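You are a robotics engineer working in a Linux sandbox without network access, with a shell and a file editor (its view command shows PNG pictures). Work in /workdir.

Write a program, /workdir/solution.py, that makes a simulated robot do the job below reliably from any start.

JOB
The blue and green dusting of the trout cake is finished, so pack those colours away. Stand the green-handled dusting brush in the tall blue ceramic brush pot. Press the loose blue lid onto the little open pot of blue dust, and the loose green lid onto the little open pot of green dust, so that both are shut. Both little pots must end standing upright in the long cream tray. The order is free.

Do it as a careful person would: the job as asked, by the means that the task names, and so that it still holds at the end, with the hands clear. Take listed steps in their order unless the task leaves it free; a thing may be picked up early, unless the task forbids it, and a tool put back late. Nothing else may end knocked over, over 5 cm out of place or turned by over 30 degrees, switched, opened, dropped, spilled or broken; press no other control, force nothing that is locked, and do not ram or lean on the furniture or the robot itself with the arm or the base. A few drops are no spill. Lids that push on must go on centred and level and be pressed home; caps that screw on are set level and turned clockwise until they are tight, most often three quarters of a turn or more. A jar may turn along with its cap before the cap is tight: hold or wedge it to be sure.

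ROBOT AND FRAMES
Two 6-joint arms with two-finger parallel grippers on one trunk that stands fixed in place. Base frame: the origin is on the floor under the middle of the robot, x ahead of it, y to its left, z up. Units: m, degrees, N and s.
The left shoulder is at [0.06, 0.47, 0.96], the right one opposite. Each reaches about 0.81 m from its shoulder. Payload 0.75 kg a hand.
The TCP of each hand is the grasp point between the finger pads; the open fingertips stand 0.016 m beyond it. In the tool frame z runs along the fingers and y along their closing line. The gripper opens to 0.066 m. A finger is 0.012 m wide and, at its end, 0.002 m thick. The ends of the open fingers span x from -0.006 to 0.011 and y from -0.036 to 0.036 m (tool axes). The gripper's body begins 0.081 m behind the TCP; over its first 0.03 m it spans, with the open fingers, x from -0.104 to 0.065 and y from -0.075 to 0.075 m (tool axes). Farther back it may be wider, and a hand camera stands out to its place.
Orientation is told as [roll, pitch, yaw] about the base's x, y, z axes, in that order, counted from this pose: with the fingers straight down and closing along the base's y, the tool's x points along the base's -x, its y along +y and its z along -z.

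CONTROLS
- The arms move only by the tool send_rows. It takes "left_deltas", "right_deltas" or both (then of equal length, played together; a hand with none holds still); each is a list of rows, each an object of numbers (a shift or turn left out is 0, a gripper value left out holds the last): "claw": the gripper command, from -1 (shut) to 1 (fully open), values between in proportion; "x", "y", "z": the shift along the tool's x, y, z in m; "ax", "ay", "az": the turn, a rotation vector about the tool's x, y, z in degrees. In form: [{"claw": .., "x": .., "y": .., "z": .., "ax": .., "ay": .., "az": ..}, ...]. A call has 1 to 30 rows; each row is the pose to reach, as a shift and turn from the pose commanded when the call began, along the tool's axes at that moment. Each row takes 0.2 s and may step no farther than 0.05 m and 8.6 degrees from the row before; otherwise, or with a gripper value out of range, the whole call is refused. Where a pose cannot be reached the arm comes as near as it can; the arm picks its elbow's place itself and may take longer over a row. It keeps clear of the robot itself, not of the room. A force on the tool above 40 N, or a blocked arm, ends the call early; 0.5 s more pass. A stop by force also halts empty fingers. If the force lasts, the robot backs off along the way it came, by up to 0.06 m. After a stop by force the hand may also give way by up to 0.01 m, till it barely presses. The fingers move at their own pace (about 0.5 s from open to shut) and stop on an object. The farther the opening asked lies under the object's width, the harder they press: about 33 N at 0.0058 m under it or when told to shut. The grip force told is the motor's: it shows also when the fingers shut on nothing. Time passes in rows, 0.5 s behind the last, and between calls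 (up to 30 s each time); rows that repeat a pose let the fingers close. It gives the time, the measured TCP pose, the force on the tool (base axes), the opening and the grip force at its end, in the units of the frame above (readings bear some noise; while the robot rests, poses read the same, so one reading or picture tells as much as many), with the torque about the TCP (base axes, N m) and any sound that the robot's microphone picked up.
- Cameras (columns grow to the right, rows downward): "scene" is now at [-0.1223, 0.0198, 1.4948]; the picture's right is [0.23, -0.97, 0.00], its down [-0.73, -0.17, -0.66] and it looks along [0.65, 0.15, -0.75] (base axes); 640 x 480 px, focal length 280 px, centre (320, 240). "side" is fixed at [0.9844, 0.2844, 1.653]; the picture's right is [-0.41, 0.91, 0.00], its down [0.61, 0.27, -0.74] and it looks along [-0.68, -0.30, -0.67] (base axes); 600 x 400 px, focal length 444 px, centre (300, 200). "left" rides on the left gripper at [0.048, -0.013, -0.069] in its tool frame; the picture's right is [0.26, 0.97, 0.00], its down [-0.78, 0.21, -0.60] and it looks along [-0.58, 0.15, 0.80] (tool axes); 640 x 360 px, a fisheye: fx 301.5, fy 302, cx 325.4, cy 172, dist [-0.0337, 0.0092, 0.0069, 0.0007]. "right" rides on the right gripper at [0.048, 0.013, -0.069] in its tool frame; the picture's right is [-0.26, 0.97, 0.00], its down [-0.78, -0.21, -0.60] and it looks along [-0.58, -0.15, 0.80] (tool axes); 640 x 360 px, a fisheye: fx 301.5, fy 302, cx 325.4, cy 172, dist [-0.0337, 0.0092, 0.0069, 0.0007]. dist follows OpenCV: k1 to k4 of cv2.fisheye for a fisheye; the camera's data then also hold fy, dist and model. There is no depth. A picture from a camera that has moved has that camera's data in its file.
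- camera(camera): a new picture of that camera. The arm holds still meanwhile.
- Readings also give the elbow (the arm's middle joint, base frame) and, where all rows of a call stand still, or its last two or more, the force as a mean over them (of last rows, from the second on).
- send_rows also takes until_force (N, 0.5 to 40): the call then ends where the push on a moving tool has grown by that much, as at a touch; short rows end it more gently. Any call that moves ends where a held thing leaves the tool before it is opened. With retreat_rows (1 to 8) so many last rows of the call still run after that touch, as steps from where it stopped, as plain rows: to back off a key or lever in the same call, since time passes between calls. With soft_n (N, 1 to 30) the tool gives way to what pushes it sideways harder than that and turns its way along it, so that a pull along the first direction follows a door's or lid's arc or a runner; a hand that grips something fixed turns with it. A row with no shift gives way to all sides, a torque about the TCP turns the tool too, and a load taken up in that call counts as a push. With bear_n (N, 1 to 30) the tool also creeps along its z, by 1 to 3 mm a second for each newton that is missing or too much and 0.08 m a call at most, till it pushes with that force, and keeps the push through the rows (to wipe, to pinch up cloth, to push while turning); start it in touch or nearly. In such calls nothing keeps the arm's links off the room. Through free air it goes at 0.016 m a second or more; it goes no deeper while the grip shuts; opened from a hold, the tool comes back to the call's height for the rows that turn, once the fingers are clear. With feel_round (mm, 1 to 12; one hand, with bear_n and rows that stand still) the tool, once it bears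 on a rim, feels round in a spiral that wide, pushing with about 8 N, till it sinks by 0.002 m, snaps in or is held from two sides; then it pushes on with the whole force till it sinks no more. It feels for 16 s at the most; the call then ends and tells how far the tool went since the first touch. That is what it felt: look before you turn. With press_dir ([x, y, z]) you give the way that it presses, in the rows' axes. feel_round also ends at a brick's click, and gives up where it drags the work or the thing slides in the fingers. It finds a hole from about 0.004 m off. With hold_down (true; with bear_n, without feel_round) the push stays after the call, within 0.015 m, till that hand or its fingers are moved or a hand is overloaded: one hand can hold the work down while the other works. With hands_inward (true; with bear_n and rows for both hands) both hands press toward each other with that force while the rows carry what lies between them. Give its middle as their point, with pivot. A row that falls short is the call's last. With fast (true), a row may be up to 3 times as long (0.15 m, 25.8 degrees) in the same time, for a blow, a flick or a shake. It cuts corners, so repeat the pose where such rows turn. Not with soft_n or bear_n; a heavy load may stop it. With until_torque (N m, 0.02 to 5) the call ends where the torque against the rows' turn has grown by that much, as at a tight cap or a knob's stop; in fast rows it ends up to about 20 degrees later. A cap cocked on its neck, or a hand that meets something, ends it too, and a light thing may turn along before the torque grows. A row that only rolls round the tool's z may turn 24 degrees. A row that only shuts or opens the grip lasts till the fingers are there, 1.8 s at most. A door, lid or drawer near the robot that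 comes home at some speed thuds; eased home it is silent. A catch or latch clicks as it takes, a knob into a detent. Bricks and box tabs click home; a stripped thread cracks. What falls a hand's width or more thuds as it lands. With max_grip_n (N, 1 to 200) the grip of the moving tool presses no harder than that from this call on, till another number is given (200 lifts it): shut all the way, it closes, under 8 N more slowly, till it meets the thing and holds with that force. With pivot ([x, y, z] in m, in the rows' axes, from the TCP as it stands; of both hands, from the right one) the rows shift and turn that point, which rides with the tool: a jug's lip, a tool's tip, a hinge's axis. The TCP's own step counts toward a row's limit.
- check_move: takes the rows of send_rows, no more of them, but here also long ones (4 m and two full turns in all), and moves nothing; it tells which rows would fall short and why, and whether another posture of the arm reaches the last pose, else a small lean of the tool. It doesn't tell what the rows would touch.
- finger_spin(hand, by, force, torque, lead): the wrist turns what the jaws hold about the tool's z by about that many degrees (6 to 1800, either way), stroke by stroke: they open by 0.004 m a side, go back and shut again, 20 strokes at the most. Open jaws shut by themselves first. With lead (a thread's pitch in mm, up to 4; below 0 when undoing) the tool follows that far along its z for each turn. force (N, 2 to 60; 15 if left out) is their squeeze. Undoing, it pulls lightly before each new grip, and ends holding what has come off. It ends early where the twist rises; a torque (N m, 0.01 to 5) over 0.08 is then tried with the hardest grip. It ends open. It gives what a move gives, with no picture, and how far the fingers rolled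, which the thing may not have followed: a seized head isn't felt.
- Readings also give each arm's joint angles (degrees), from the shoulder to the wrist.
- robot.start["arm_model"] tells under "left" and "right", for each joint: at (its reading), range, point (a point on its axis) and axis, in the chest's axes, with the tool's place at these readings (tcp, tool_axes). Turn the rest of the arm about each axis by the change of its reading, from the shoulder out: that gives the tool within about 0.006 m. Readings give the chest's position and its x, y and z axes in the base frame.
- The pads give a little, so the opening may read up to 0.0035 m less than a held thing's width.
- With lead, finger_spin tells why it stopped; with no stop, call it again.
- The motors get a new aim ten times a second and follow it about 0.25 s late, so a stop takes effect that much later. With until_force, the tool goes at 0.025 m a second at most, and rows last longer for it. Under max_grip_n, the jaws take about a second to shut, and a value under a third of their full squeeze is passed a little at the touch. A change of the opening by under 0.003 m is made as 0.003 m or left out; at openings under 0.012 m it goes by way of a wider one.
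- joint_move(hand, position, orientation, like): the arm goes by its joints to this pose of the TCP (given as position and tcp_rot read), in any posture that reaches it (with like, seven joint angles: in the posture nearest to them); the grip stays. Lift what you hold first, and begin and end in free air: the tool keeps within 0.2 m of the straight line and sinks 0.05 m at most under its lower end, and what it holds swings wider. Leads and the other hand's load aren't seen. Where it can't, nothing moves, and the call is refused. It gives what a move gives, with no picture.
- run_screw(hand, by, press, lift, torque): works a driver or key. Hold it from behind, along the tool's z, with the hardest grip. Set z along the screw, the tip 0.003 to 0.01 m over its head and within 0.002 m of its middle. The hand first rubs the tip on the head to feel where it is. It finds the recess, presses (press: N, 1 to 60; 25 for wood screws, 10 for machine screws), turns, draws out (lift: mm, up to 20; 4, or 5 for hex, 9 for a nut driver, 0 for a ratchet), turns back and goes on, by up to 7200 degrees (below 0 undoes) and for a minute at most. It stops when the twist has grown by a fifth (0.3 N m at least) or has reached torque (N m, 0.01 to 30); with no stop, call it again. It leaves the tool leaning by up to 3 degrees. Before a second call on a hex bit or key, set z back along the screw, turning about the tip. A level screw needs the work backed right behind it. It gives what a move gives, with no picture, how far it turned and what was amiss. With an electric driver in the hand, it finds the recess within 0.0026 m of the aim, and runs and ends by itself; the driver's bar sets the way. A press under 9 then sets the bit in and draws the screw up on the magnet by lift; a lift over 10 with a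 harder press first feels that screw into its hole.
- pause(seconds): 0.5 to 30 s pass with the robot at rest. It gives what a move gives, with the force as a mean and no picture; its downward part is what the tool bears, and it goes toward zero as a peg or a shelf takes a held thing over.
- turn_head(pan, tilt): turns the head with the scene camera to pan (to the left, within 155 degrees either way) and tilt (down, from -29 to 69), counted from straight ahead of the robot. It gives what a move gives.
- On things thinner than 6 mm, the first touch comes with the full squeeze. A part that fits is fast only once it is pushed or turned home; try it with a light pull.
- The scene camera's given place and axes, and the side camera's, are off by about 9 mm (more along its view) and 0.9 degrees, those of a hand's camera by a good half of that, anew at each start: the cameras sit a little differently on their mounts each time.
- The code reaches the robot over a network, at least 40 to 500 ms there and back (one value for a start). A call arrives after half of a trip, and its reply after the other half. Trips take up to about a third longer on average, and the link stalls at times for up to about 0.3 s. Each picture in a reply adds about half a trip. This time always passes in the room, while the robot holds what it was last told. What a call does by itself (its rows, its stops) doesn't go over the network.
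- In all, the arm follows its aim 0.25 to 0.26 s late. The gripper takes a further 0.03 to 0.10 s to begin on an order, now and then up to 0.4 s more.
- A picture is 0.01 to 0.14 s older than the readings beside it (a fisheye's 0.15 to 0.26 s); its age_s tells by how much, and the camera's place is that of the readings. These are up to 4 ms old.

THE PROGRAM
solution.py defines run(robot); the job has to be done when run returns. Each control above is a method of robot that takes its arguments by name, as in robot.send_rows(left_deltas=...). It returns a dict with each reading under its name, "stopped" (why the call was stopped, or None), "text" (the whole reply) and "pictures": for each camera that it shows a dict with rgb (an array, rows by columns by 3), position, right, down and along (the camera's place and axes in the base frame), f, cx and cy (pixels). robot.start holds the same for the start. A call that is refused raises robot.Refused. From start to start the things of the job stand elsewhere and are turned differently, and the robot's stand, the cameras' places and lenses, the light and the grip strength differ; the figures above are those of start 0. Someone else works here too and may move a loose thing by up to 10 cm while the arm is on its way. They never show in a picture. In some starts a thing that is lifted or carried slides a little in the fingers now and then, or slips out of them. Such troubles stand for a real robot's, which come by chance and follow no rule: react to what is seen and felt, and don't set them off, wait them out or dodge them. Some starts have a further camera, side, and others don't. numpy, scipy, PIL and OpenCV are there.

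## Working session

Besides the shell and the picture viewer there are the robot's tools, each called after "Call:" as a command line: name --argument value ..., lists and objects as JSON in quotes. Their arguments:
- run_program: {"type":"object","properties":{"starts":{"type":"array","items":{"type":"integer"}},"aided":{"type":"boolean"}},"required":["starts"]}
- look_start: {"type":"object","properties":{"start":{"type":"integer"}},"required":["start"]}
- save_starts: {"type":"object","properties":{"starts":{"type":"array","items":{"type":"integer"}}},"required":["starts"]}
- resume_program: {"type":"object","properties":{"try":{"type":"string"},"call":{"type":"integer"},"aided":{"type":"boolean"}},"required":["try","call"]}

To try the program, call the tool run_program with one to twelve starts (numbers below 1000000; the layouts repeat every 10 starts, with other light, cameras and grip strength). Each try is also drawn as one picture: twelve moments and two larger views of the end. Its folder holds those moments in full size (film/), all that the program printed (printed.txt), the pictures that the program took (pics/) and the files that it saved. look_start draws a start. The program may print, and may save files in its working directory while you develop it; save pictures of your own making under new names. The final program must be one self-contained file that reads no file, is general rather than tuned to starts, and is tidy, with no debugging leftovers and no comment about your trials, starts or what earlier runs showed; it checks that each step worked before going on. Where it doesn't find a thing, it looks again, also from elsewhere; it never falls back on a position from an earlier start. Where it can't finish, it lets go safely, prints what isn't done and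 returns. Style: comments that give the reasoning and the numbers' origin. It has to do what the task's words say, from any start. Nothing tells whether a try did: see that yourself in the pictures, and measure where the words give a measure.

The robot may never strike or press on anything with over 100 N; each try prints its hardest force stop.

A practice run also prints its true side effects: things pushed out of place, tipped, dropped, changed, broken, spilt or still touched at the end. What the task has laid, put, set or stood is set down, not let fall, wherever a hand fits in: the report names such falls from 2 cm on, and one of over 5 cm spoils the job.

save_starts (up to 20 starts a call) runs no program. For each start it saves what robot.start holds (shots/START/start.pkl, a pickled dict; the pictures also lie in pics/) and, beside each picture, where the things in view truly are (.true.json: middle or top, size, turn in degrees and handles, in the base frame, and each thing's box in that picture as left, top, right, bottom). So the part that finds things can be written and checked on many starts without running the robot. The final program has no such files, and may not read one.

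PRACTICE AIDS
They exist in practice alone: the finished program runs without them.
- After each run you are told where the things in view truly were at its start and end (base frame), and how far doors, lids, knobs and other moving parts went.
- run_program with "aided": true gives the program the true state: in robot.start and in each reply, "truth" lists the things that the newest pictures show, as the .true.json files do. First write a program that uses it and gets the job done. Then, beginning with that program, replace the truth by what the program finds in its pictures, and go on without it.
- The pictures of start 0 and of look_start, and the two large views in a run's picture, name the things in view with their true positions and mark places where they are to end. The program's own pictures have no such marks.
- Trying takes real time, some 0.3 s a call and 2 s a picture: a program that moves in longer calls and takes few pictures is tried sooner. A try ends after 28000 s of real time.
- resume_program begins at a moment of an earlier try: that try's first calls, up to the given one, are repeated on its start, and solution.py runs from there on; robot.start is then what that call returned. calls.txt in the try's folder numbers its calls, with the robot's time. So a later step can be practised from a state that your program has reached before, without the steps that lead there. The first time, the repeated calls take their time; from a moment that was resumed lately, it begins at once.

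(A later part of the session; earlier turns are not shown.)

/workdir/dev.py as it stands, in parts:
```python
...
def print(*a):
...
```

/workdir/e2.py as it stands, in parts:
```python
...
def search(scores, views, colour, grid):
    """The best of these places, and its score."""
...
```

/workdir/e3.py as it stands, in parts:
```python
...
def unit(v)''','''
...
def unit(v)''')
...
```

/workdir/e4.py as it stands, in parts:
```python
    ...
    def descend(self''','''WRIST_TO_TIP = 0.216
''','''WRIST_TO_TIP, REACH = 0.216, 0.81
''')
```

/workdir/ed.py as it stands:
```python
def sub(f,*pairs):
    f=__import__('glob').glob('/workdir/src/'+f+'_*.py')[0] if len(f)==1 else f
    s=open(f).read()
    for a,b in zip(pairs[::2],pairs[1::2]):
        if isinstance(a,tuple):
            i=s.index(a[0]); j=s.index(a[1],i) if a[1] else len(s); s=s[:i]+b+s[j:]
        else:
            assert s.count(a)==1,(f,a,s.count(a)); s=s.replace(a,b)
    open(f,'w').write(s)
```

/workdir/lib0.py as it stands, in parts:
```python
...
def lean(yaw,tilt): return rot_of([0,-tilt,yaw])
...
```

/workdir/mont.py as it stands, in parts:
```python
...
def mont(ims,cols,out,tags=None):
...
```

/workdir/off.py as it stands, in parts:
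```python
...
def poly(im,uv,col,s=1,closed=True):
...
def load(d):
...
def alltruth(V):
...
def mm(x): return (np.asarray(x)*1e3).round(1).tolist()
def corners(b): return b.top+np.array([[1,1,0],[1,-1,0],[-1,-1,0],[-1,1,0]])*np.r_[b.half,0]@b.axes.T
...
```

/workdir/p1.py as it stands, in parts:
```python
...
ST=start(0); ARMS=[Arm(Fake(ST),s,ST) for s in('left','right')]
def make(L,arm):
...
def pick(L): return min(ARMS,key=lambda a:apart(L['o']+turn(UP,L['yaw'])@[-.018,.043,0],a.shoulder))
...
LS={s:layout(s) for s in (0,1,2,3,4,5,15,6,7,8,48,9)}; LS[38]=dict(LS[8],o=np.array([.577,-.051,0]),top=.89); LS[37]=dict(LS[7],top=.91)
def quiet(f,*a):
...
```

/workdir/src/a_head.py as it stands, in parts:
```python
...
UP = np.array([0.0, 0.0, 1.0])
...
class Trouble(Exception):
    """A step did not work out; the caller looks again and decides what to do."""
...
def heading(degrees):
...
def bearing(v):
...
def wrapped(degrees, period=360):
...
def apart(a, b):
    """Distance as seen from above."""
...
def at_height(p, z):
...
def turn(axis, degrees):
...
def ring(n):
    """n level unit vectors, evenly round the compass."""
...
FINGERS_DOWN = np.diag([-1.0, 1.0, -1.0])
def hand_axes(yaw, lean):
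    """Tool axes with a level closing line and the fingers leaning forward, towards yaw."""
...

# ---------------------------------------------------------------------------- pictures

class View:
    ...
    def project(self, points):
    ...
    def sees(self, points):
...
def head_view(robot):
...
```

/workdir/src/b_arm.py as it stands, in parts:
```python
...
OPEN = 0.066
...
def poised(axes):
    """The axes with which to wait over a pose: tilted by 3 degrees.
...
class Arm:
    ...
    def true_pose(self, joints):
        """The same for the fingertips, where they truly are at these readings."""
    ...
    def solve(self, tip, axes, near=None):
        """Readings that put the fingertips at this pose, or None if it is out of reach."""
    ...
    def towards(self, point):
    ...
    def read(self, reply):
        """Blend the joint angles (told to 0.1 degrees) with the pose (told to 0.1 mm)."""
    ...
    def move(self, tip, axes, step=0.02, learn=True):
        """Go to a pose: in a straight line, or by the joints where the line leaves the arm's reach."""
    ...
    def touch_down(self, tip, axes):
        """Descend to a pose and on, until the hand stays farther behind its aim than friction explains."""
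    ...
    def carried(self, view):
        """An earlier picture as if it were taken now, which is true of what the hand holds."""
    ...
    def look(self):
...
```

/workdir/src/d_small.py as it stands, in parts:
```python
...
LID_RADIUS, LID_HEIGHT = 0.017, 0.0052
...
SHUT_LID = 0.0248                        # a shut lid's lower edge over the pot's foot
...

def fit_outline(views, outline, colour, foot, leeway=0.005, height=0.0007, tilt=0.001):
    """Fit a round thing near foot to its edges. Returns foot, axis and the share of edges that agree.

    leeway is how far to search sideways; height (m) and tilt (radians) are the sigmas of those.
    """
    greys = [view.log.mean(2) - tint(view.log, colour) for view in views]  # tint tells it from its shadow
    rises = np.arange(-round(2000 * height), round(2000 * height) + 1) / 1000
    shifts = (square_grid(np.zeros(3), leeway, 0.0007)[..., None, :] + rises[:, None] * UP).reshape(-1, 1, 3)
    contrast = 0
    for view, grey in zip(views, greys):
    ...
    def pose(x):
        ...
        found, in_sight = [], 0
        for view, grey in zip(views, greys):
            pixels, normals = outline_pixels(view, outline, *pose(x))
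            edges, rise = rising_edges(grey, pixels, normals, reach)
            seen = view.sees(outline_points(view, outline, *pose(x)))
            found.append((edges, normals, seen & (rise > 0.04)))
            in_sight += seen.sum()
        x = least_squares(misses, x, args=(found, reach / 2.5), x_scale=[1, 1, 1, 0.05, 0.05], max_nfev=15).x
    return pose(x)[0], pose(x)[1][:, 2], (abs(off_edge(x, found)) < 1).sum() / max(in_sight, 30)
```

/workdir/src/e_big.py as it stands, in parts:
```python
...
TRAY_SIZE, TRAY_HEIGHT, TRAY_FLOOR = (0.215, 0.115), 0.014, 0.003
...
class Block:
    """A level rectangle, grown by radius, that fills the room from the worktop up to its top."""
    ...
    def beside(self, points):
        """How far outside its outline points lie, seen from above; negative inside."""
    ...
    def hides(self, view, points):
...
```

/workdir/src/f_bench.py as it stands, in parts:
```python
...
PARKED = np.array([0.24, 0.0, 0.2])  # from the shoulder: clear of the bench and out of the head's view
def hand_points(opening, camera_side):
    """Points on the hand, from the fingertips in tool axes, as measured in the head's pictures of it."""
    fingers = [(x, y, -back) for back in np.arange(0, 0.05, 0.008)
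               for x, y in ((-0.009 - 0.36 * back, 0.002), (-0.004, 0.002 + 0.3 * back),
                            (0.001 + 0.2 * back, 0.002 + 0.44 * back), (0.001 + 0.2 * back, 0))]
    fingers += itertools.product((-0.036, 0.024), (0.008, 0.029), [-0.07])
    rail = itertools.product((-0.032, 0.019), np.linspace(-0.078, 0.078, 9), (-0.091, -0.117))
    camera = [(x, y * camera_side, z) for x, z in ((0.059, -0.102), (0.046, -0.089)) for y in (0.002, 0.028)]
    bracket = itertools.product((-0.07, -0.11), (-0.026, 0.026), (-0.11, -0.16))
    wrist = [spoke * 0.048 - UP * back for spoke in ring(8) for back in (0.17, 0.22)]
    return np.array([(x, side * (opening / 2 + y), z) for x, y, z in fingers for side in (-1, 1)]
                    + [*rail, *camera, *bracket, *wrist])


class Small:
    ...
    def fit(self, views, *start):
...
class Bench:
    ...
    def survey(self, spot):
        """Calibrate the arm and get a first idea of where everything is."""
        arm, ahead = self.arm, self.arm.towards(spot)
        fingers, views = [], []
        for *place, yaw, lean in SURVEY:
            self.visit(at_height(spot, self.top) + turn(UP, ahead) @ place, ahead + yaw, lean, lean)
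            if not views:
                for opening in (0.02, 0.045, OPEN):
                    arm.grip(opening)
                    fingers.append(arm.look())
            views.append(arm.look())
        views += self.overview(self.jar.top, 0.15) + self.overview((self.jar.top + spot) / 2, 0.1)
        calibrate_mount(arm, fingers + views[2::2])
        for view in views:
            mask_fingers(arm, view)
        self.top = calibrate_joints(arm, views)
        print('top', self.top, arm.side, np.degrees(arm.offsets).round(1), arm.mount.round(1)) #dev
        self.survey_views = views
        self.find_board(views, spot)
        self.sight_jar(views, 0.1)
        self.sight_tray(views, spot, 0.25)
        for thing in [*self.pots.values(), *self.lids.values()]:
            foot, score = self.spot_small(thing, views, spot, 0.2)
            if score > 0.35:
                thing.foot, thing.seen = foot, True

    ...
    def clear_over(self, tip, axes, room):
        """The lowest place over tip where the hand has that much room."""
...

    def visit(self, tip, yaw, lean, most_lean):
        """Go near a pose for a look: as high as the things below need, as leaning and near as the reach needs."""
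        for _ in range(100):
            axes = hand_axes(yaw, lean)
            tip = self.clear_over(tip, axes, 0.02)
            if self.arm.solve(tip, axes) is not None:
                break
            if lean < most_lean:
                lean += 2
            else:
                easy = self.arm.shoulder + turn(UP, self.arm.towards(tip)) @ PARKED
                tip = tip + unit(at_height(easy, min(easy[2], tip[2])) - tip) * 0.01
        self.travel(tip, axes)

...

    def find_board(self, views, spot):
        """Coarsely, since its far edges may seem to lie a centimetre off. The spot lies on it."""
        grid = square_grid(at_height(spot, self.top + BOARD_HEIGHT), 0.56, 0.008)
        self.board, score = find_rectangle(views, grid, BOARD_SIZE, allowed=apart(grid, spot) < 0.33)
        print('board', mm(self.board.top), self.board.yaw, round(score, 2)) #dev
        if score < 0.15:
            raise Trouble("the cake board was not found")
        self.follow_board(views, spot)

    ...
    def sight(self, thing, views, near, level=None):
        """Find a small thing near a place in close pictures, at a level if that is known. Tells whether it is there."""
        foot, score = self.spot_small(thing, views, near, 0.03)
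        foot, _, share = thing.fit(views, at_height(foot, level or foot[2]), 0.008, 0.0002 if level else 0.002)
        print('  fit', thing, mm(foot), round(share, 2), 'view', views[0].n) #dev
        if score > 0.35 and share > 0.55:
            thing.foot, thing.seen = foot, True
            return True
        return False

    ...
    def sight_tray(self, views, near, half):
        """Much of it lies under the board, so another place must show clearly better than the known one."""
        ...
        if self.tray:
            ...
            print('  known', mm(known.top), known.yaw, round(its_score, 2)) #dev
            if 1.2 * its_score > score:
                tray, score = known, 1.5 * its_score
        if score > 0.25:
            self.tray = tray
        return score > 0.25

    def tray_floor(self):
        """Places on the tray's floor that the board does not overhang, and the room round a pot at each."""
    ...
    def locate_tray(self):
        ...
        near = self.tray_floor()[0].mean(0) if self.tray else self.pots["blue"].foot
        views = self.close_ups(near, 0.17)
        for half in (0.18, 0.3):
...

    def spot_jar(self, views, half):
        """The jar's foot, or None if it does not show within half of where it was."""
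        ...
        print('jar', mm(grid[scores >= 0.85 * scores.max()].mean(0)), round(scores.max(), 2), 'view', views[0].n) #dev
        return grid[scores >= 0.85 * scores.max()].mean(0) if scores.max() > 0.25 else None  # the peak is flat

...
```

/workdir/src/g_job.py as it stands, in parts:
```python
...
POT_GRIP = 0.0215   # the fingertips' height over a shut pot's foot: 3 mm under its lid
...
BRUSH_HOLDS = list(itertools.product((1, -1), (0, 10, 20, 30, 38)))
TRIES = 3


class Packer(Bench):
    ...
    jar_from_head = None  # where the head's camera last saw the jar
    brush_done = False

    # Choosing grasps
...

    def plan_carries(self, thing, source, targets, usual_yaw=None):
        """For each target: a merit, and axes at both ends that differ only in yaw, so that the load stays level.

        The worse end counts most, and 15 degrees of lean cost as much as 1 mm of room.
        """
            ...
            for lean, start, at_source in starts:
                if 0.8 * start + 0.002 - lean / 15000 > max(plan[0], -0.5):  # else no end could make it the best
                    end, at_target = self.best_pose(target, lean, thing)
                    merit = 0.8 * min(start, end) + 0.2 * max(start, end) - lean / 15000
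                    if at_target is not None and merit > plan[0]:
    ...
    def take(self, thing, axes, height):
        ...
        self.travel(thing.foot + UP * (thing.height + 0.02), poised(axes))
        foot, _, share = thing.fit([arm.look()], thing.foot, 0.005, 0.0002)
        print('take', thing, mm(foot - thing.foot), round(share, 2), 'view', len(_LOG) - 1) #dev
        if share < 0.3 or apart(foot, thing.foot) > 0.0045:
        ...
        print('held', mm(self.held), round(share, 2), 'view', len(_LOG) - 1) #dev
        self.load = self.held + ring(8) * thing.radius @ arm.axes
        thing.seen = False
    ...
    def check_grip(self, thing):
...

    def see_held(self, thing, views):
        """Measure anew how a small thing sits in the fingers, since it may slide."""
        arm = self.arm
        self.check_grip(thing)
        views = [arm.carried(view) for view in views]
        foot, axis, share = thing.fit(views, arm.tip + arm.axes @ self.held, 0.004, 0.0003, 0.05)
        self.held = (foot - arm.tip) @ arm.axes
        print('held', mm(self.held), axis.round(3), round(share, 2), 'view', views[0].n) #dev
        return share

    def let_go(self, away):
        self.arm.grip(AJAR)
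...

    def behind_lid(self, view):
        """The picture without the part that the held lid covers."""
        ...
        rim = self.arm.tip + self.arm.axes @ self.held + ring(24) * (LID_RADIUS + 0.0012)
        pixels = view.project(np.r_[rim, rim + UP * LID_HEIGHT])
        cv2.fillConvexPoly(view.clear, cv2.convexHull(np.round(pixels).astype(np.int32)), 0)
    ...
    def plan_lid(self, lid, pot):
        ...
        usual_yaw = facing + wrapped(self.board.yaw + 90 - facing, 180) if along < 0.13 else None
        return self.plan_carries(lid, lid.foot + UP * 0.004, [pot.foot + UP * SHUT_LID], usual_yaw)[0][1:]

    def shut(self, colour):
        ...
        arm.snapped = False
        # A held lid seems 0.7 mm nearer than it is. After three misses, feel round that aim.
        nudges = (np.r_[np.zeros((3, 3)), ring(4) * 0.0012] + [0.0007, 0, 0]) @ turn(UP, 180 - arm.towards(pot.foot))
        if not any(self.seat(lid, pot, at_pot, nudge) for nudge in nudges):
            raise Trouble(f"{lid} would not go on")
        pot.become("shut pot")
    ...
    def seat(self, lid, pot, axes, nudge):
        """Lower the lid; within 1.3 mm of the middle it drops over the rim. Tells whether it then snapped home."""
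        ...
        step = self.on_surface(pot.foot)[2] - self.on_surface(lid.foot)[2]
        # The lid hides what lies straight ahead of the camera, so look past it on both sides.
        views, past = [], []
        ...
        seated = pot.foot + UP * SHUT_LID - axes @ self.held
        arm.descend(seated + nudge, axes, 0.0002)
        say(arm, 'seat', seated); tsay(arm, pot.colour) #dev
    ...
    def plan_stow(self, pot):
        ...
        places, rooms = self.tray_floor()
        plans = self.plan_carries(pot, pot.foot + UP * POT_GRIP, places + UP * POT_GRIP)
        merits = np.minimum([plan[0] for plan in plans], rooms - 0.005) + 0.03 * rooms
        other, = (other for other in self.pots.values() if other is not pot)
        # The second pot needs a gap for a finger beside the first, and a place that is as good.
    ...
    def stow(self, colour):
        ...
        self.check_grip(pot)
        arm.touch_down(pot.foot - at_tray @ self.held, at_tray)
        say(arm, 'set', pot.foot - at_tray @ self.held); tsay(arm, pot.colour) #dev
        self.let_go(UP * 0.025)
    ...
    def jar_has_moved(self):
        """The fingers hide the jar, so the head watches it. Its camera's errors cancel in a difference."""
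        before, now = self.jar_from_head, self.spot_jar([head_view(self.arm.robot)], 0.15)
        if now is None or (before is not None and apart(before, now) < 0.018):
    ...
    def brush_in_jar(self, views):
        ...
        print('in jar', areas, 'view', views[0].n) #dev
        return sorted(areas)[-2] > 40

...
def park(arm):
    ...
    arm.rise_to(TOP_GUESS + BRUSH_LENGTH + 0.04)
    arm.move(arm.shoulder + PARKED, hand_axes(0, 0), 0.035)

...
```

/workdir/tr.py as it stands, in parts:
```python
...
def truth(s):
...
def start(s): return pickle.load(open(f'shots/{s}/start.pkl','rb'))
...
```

```bash
cd /workdir && cat > t10.py <<'EOF'
from off import *
import re
ims=[]
for d in sys.argv[1:]:
    V=load(d); txt=open(d+'/dev.txt').read(); top=float(re.search(r'top ([\d.]+)',txt).group(1))
    T=alltruth([v for v in V[:21] if v.truth]); 
    tt=[t for v in V[:21] for t in (v.truth if isinstance(v.truth,list) else v.truth['things']) if t['name']=='pot tray'][0]
    print(d,tt,T['blue dust pot']['centre'],re.search(r'fit the blue open pot (\[.*?\])',txt).group(1))
    m=re.findall(r'tray (\[.*?\]) ([\d.]+) [\d.]+ view (\d+)\n  known (\[.*?\]) ([\d.]+)',txt)[0]
    k=int(m[2]); A=Block(np.array(eval(m[0]))/1e3,float(m[1]),TRAY_SIZE); B=Block(np.array(eval(m[3]))/1e3,float(m[4]),TRAY_SIZE); print(m)
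    for v in V[k:k+3]:
        im=v.rgb.copy()
        for b,c in((A,(255,0,0)),(B,(0,0,255))):
            C=corners(b); poly(im,v.project(np.concatenate([np.linspace(C[i],C[(i+1)%4],10) for i in range(4)])),c)
        ims.append(np.ascontiguousarray(im[::-1,::-1]))
mont(ims,3,'pics/m.png')
EOF
python3 t10.py runs/026_start37 runs/026_start48
```

```text
runs/026_start37 {'name': 'pot tray', 'top': [0.663, 0.177, 0.912], 'size': [0.2, 0.1], 'yaw': 12.0} [0.662, 0.235, 0.972] [676.4, 247.1, 959.2]
('[657.2, 185.8, 924.7]', '12.5', '32', '[675.2, 188.8, 924.7]', '13.0')
runs/026_start48 {'name': 'pot tray', 'top': [0.612, 0.092, 0.894], 'size': [0.2, 0.1], 'yaw': 157.0} [0.596, 0.148, 0.953] [609.9, 151.9, 941.5]
('[609.1, 101.4, 906.8]', '158.5', '32', '[624.1, 95.4, 906.8]', '158.0')
```

View /workdir/pics/m.png

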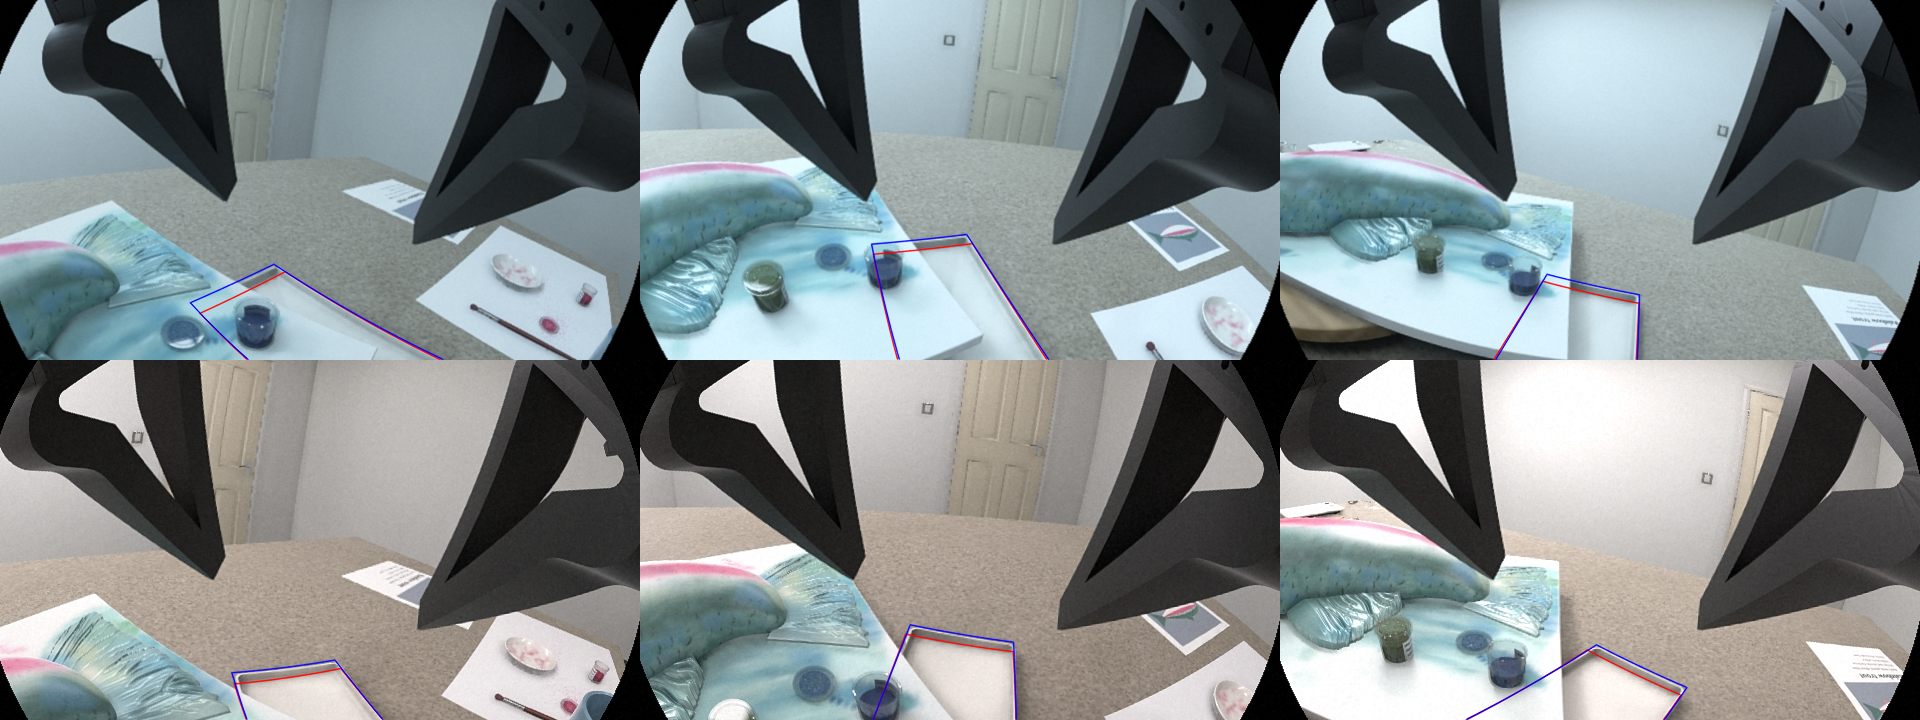

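```bash
cd /workdir && cp -r src src_026 && cat > /tmp/e.py <<'EOF'
import sys; sys.path.insert(0,'/workdir')
from ed import sub
sub('f',
 ('    def visit(self','    def find_board'), '''    def visit(self, tip, axes, nearest=None):
        """Go near a pose for a look: as high as the things below need, as leaning and drawn back as the reach needs.

        The picture ends 0.02 m behind the fingers' line, so they lean only while the nearest point to be shown stays in it.
        """
        for _ in range(100):
            tip = self.clear_over(tip, axes, 0.02)
            if self.arm.solve(tip, axes) is not None:
                break
            leaning = turn(axes[:, 1], -2) @ axes
            if nearest is not None and (nearest - tip) @ leaning[:, 0] < 0.02 and lean_of(leaning) < 41:
                axes = leaning
            else:
                easy = self.arm.shoulder + turn(UP, self.arm.towards(tip)) @ PARKED
                tip = tip + unit(at_height(easy, min(easy[2], tip[2])) - tip) * 0.01
        self.travel(tip, axes)

    def withdraw(self):
        self.visit(self.arm.shoulder + PARKED, FINGERS_DOWN)

    # Looking

    def overview(self, spot, half):
        """Pictures from above of all within half of a spot; the fingers hide another part in each."""
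        views = []
        for side in (-1, 0, 1):
            yaw = self.arm.towards(spot) + 25 * side
            self.visit(spot + turn(UP, yaw) @ [-0.1 - half / 2, -half / 2 * side, 0.12 + half / 2], hand_axes(yaw, 0),
                       spot - heading(yaw) * half)
            views.append(self.arm.look())
        return views

    def close_ups(self, spot, half=0.02):
        """The same from near by and from far round the spot, since the lamp glares in one direction."""
        views = []
        for aside in (-25, 5, 35):
            yaw = self.arm.towards(spot) + aside
            self.visit(spot + (UP - heading(yaw) * 2 / 3) * (0.055 + half), hand_axes(yaw, 12), spot - heading(yaw) * half)
            views.append(self.arm.look())
        return views

''',
 "@ place, ahead + yaw, lean, lean)", "@ place, hand_axes(ahead + yaw, lean))",
 "self.close_ups(near, 0.17)", "self.close_ups(near, 0.125)",
 "            if 1.2 * its_score > score:\n", "            if its_score * (1.2 if abs(wrapped(tray.yaw - known.yaw, 180)) < 45 else 1.5) > score:\n",
 '''    def spot_jar(self, views, half):''','''    def spot_jar(self, views, half, least=0.25):''',
 "if scores.max() > 0.25 else None","if scores.max() > least else None",
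)
sub('a','''# ---------------------------------------------------------------------------- pictures''','''def lean_of(axes):
    return np.degrees(np.arccos(np.clip(-axes[2, 2], -1, 1)))


# ---------------------------------------------------------------------------- pictures''')
sub('g',
 "def plan_carries(self, thing, source, targets, usual_yaw=None):","def plan_carries(self, thing, source, targets, lean_cost, usual_yaw=None):",
 "The worse end counts most, and 15 degrees of lean cost as much as 1 mm of room.","The worse end counts most, and each degree of lean costs as much as lean_cost (m) of room.",
 "0.002 - lean / 15000 >","0.002 - lean * lean_cost >",
 "max(start, end) - lean / 15000","max(start, end) - lean * lean_cost",
 "        return self.plan_carries(lid, lid.foot + UP * 0.004, [pot.foot + UP * SHUT_LID], usual_yaw)[0][1:]",
 "        # Lean is dear here: the steeper the camera looks, the better it measures lid and pot.\n        return self.plan_carries(lid, lid.foot + UP * 0.004, [pot.foot + UP * SHUT_LID], 2e-4, usual_yaw)[0][1:]",
 "places + UP * POT_GRIP)\n","places + UP * POT_GRIP, 7e-5)\n",
 ('        foot, _, share = thing.fit([arm.look()], thing.foot, 0.005, 0.0002)\n        self.held','        self.load = self.held'),
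 '''        self.held = (thing.foot - arm.tip) @ arm.axes * [1, 0, 1]  # the fingers have centred it
        self.held = self.see_held(thing, [arm.look()])
''',
 ('    def see_held','    def let_go'),'''    def see_held(self, thing, views):
        """How a small thing sits in the fingers now, since it may slide."""
        arm = self.arm
        self.check_grip(thing)
        views = [arm.carried(view) for view in views]
        foot, share = thing.fit(views, arm.tip + arm.axes @ self.held, 0.005, 0.0002, 0.02)
        print('held', mm(self.held), mm((foot - arm.tip) @ arm.axes), round(share, 2), 'lean', round(lean_of(arm.axes)), 'view', views[0].n) #dev
        # Beyond this lean the camera sees a held lid almost edge-on, which tells less than where it lay.
        return (foot - arm.tip) @ arm.axes if share > 0.35 and lean_of(arm.axes) < 48 else self.held

''',
 ('    def behind_lid','        pixels = view.project(np.r_[rim'),'''    def behind_lid(self, view, held):
        """The picture without the part that the held lid covers."""
        view = copy.copy(view)
        view.clear = view.clear.copy()
        tip, axes, _ = self.arm.true_pose(view.joints)
        rim = tip + axes @ held + ring(24) * (LID_RADIUS + 0.0012)
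''',
 ('        # A held lid seems','            raise Trouble(f"{lid} would'),'''        # A held lid seems nearer than it is, by 0.03 mm for each degree of lean.
        nudges = (np.array(NUDGES) + [-0.03 * lean_of(at_pot), 0, 0]) / 1000 @ turn(UP, bearing(at_pot[:, 1]) - 90).T
        if not any(self.seat(lid, pot, at_pot, nudge) for nudge in nudges):
''',
 ('        # The lid hides what','        arm.descend(seated'),'''        # The lid hides what lies straight ahead of the camera, so look past it on both sides, where there is room.
        views = []
        for side in (1, -1) if (arm.tip - pot.foot) @ axes[:, 1] > 0 else (-1, 1):
            aside = self.clear_over(pot.foot + at_height(axes @ [-0.003, 0.045 * side, -0.042], 0.04), axes, 0.006)
            if aside[2] < pot.foot[2] + 0.07 and arm.solve(aside, axes) is not None:
                self.travel(aside, axes)
                views.append(arm.look())
        self.travel(pot.foot + UP * LID_HOVER - axes @ self.held + nudge, poised(axes))
        views.append(arm.look())
        held = self.see_held(lid, views)
        views = [self.behind_lid(view, held) for view in views]
        if not self.sight(pot, views, pot.foot, lid.foot[2] + step) or pot.fit(views[-1:], pot.foot, 0.002)[1] < 0.35:
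            raise Trouble(f"{pot} is not where it was")
        seated = pot.foot + UP * SHUT_LID - axes @ held
        print('over', len(views), mm((seated + nudge - arm.tip) @ turn(UP, arm.towards(seated)))) #dev
        if apart(seated + nudge, arm.tip) > 0.004:
            arm.move(at_height(seated + nudge, arm.tip[2]), poised(axes))
''',
 "foot, _, share = thing.fit([arm.look()], thing.foot, 0.005, 0.0002)\n        print('take'","foot, share = thing.fit([arm.look()], thing.foot, 0.005)\n        print('take'",
 "TRIES = 3\n",'''LID_HOVER = 0.046   # a held lid's height over the pot's foot before the last descent: 17 mm over its rim
# Aims (mm ahead and to the left) for a lid that did not drop on. Distance is what the camera judges worst.
NUDGES = [(0, 0, 0), (-0.7, 0, 0), (0.9, 0, 0), (-1.9, 0, 0), (-0.5, 1, 0), (-0.5, -1, 0)]
TRIES = 3
''',
 "self.spot_jar([head_view(self.arm.robot)], 0.15)","self.spot_jar([head_view(self.arm.robot)], 0.15, 0.35)",
 "return sorted(areas)[-2] > 40","return max(areas) > 40  # mm²; in some pictures the bristles or a finger hide the handle",
 "        other, = (other for",'''        for place in self.blocked:
            merits -= 0.004 * (apart(places, place) < 0.01)
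        other, = (other for''',
 "        arm.touch_down(pot.foot - at_tray @ self.held, at_tray)\n","        self.blocked += place,\n        arm.touch_down(pot.foot - at_tray @ self.held, at_tray)\n        self.blocked = self.blocked[:-1]\n",
 "    brush_done = False\n","    blocked = ()       # places in the tray that the hand did not get down to\n    brush_done = False\n",
 "hand_axes(0, 0), 0.035","FINGERS_DOWN, 0.035",
)
sub('f',"foot, _, share = thing.fit(views, at_height","foot, share = thing.fit(views, at_height")
sub('d',"foot, leeway=0.005, height=0.0007, tilt=0.001):","foot, leeway, height=0.0002, tilt=0.001):",
 "Returns foot, axis and the share","Returns its foot and the share",
 "return pose(x)[0], pose(x)[1][:, 2], (abs","return pose(x)[0], (abs")
EOF
python3 /tmp/e.py && ./mk && cat > p3.py <<'EOF'
from p1 import *
# where do look poses land; is the spot in the picture
import types
PIC=ST['pictures'] if 'pictures' in ST else None
for s,L in LS.items():
    p=make(L,pick(L)); quiet(job,p); a=p.arm; a.robot.pic=start(0)['pictures'][a.side]; a.opening=OPEN
    def travel(tip,axes):
        j=a.solve(tip,axes); assert j is not None; a.joints=j; log.append((round(lean_of(axes)),round(1e3*(tip[2]-p.top))))
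    p.travel=travel; out=[]
    for up in (False,True):
        p.brush_up=up; log=[]; F=p.tray_floor()[0]; C=corners(p.tray); E=np.concatenate([np.linspace(C[i],C[(i+1)%4],10) for i in range(4)]); E=E[p.board.beside(E)>0]
        V=p.close_ups(F.mean(0),.125); out+=[log,[round(float((v.sees(E)&~p.board.hides(v,E)&~p.jar.hides(v,E)).mean()),1) for v in V]]
    for t in p.pots.values():
        E=t.foot+ring(8)*.017+UP*.02; vis=lambda V:[round(float((v.sees(E)&~p.board.hides(v,E)&~p.jar.hides(v,E)).mean()),1) for v in V]
        out+=[vis(V)]; log=[]; out+=[vis(p.close_ups(t.foot))]
    print(s,str(out).replace(' ',''))
EOF
python3 p3.py
```

```text
1610 solution.py
0 [[(12,183),(12,183),(12,183)],[0.8,0.8,0.8],[(12,183),(12,183),(12,228)],[0.8,0.8,1.0],[1.0,1.0,1.0],[1.0,1.0,1.0],[1.0,1.0,1.0],[1.0,1.0,1.0]]
1 [[(14,183),(12,183),(16,183)],[0.8,0.8,0.7],[(14,183),(12,193),(18,228)],[0.8,0.8,0.7],[1.0,1.0,1.0],[1.0,1.0,1.0],[1.0,1.0,1.0],[1.0,1.0,1.0]]
2 [[(12,183),(12,183),(12,183)],[0.8,0.8,1.0],[(12,183),(12,183),(12,183)],[0.8,0.8,1.0],[1.0,1.0,1.0],[1.0,1.0,1.0],[1.0,1.0,1.0],[1.0,1.0,1.0]]
3 [[(12,183),(12,183),(14,183)],[0.8,0.8,0.8],[(12,183),(12,183),(16,228)],[0.8,0.8,0.8],[1.0,1.0,0.9],[1.0,1.0,1.0],[1.0,1.0,1.0],[1.0,1.0,1.0]]
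4 [[(12,183),(12,183),(12,183)],[0.8,0.8,1.0],[(12,183),(12,183),(12,228)],[0.8,0.8,0.8],[1.0,1.0,1.0],[1.0,1.0,1.0],[1.0,1.0,1.0],[1.0,1.0,1.0]]
5 [[(12,183),(12,183),(14,183)],[0.8,0.8,0.7],[(12,183),(12,183),(14,183)],[0.8,0.8,0.7],[1.0,1.0,1.0],[1.0,1.0,1.0],[0.9,1.0,1.0],[0.9,1.0,1.0]]
15 [[(18,183),(16,183),(20,183)],[0.7,0.8,0.6],[(18,183),(16,183),(20,183)],[0.7,0.8,0.6],[1.0,1.0,1.0],[1.0,1.0,1.0],[1.0,1.0,0.6],[1.0,1.0,1.0]]
6 [[(12,183),(12,183),(12,183)],[0.8,0.9,1.0],[(12,183),(12,208),(12,228)],[0.8,0.9,0.9],[1.0,1.0,1.0],[1.0,1.0,1.0],[1.0,1.0,1.0],[1.0,1.0,1.0]]
7 [[(18,183),(16,183),(20,183)],[0.9,0.8,0.9],[(18,183),(16,183),(20,208)],[0.9,0.8,0.9],[0.9,1.0,1.0],[1.0,1.0,1.0],[0.8,1.0,1.0],[0.8,1.0,1.0]]
8 [[(12,183),(12,183),(12,183)],[0.7,0.7,1.0],[(12,228),(12,193),(12,183)],[0.8,0.7,1.0],[1.0,1.0,1.0],[1.0,1.0,1.0],[1.0,1.0,1.0],[1.0,1.0,1.0]]
48 [[(20,183),(18,183),(20,183)],[0.8,0.8,0.5],[(20,183),(18,183),(22,228)],[0.8,0.8,0.5],[1.0,1.0,1.0],[0.8,1.0,1.0],[1.0,1.0,1.0],[0.8,1.0,1.0]]
9 [[(12,183),(12,183),(12,183)],[0.8,0.9,0.7],[(12,183),(12,203),(12,228)],[0.8,0.9,0.7],[1.0,1.0,1.0],[1.0,1.0,1.0],[1.0,1.0,1.0],[1.0,1.0,1.0]]
38 [[(12,183),(12,183),(14,183)],[0.8,0.9,1.0],[(16,228),(14,228),(14,183)],[0.8,0.9,1.0],[1.0,1.0,1.0],[1.0,1.0,1.0],[1.0,1.0,1.0],[1.0,1.0,1.0]]
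37 [[(18,183),(16,183),(20,183)],[0.9,0.9,0.9],[(18,183),(16,183),(20,208)],[0.9,0.9,0.9],[0.9,1.0,1.0],[1.0,1.0,1.0],[0.8,1.0,1.0],[0.8,1.0,1.0]]
```

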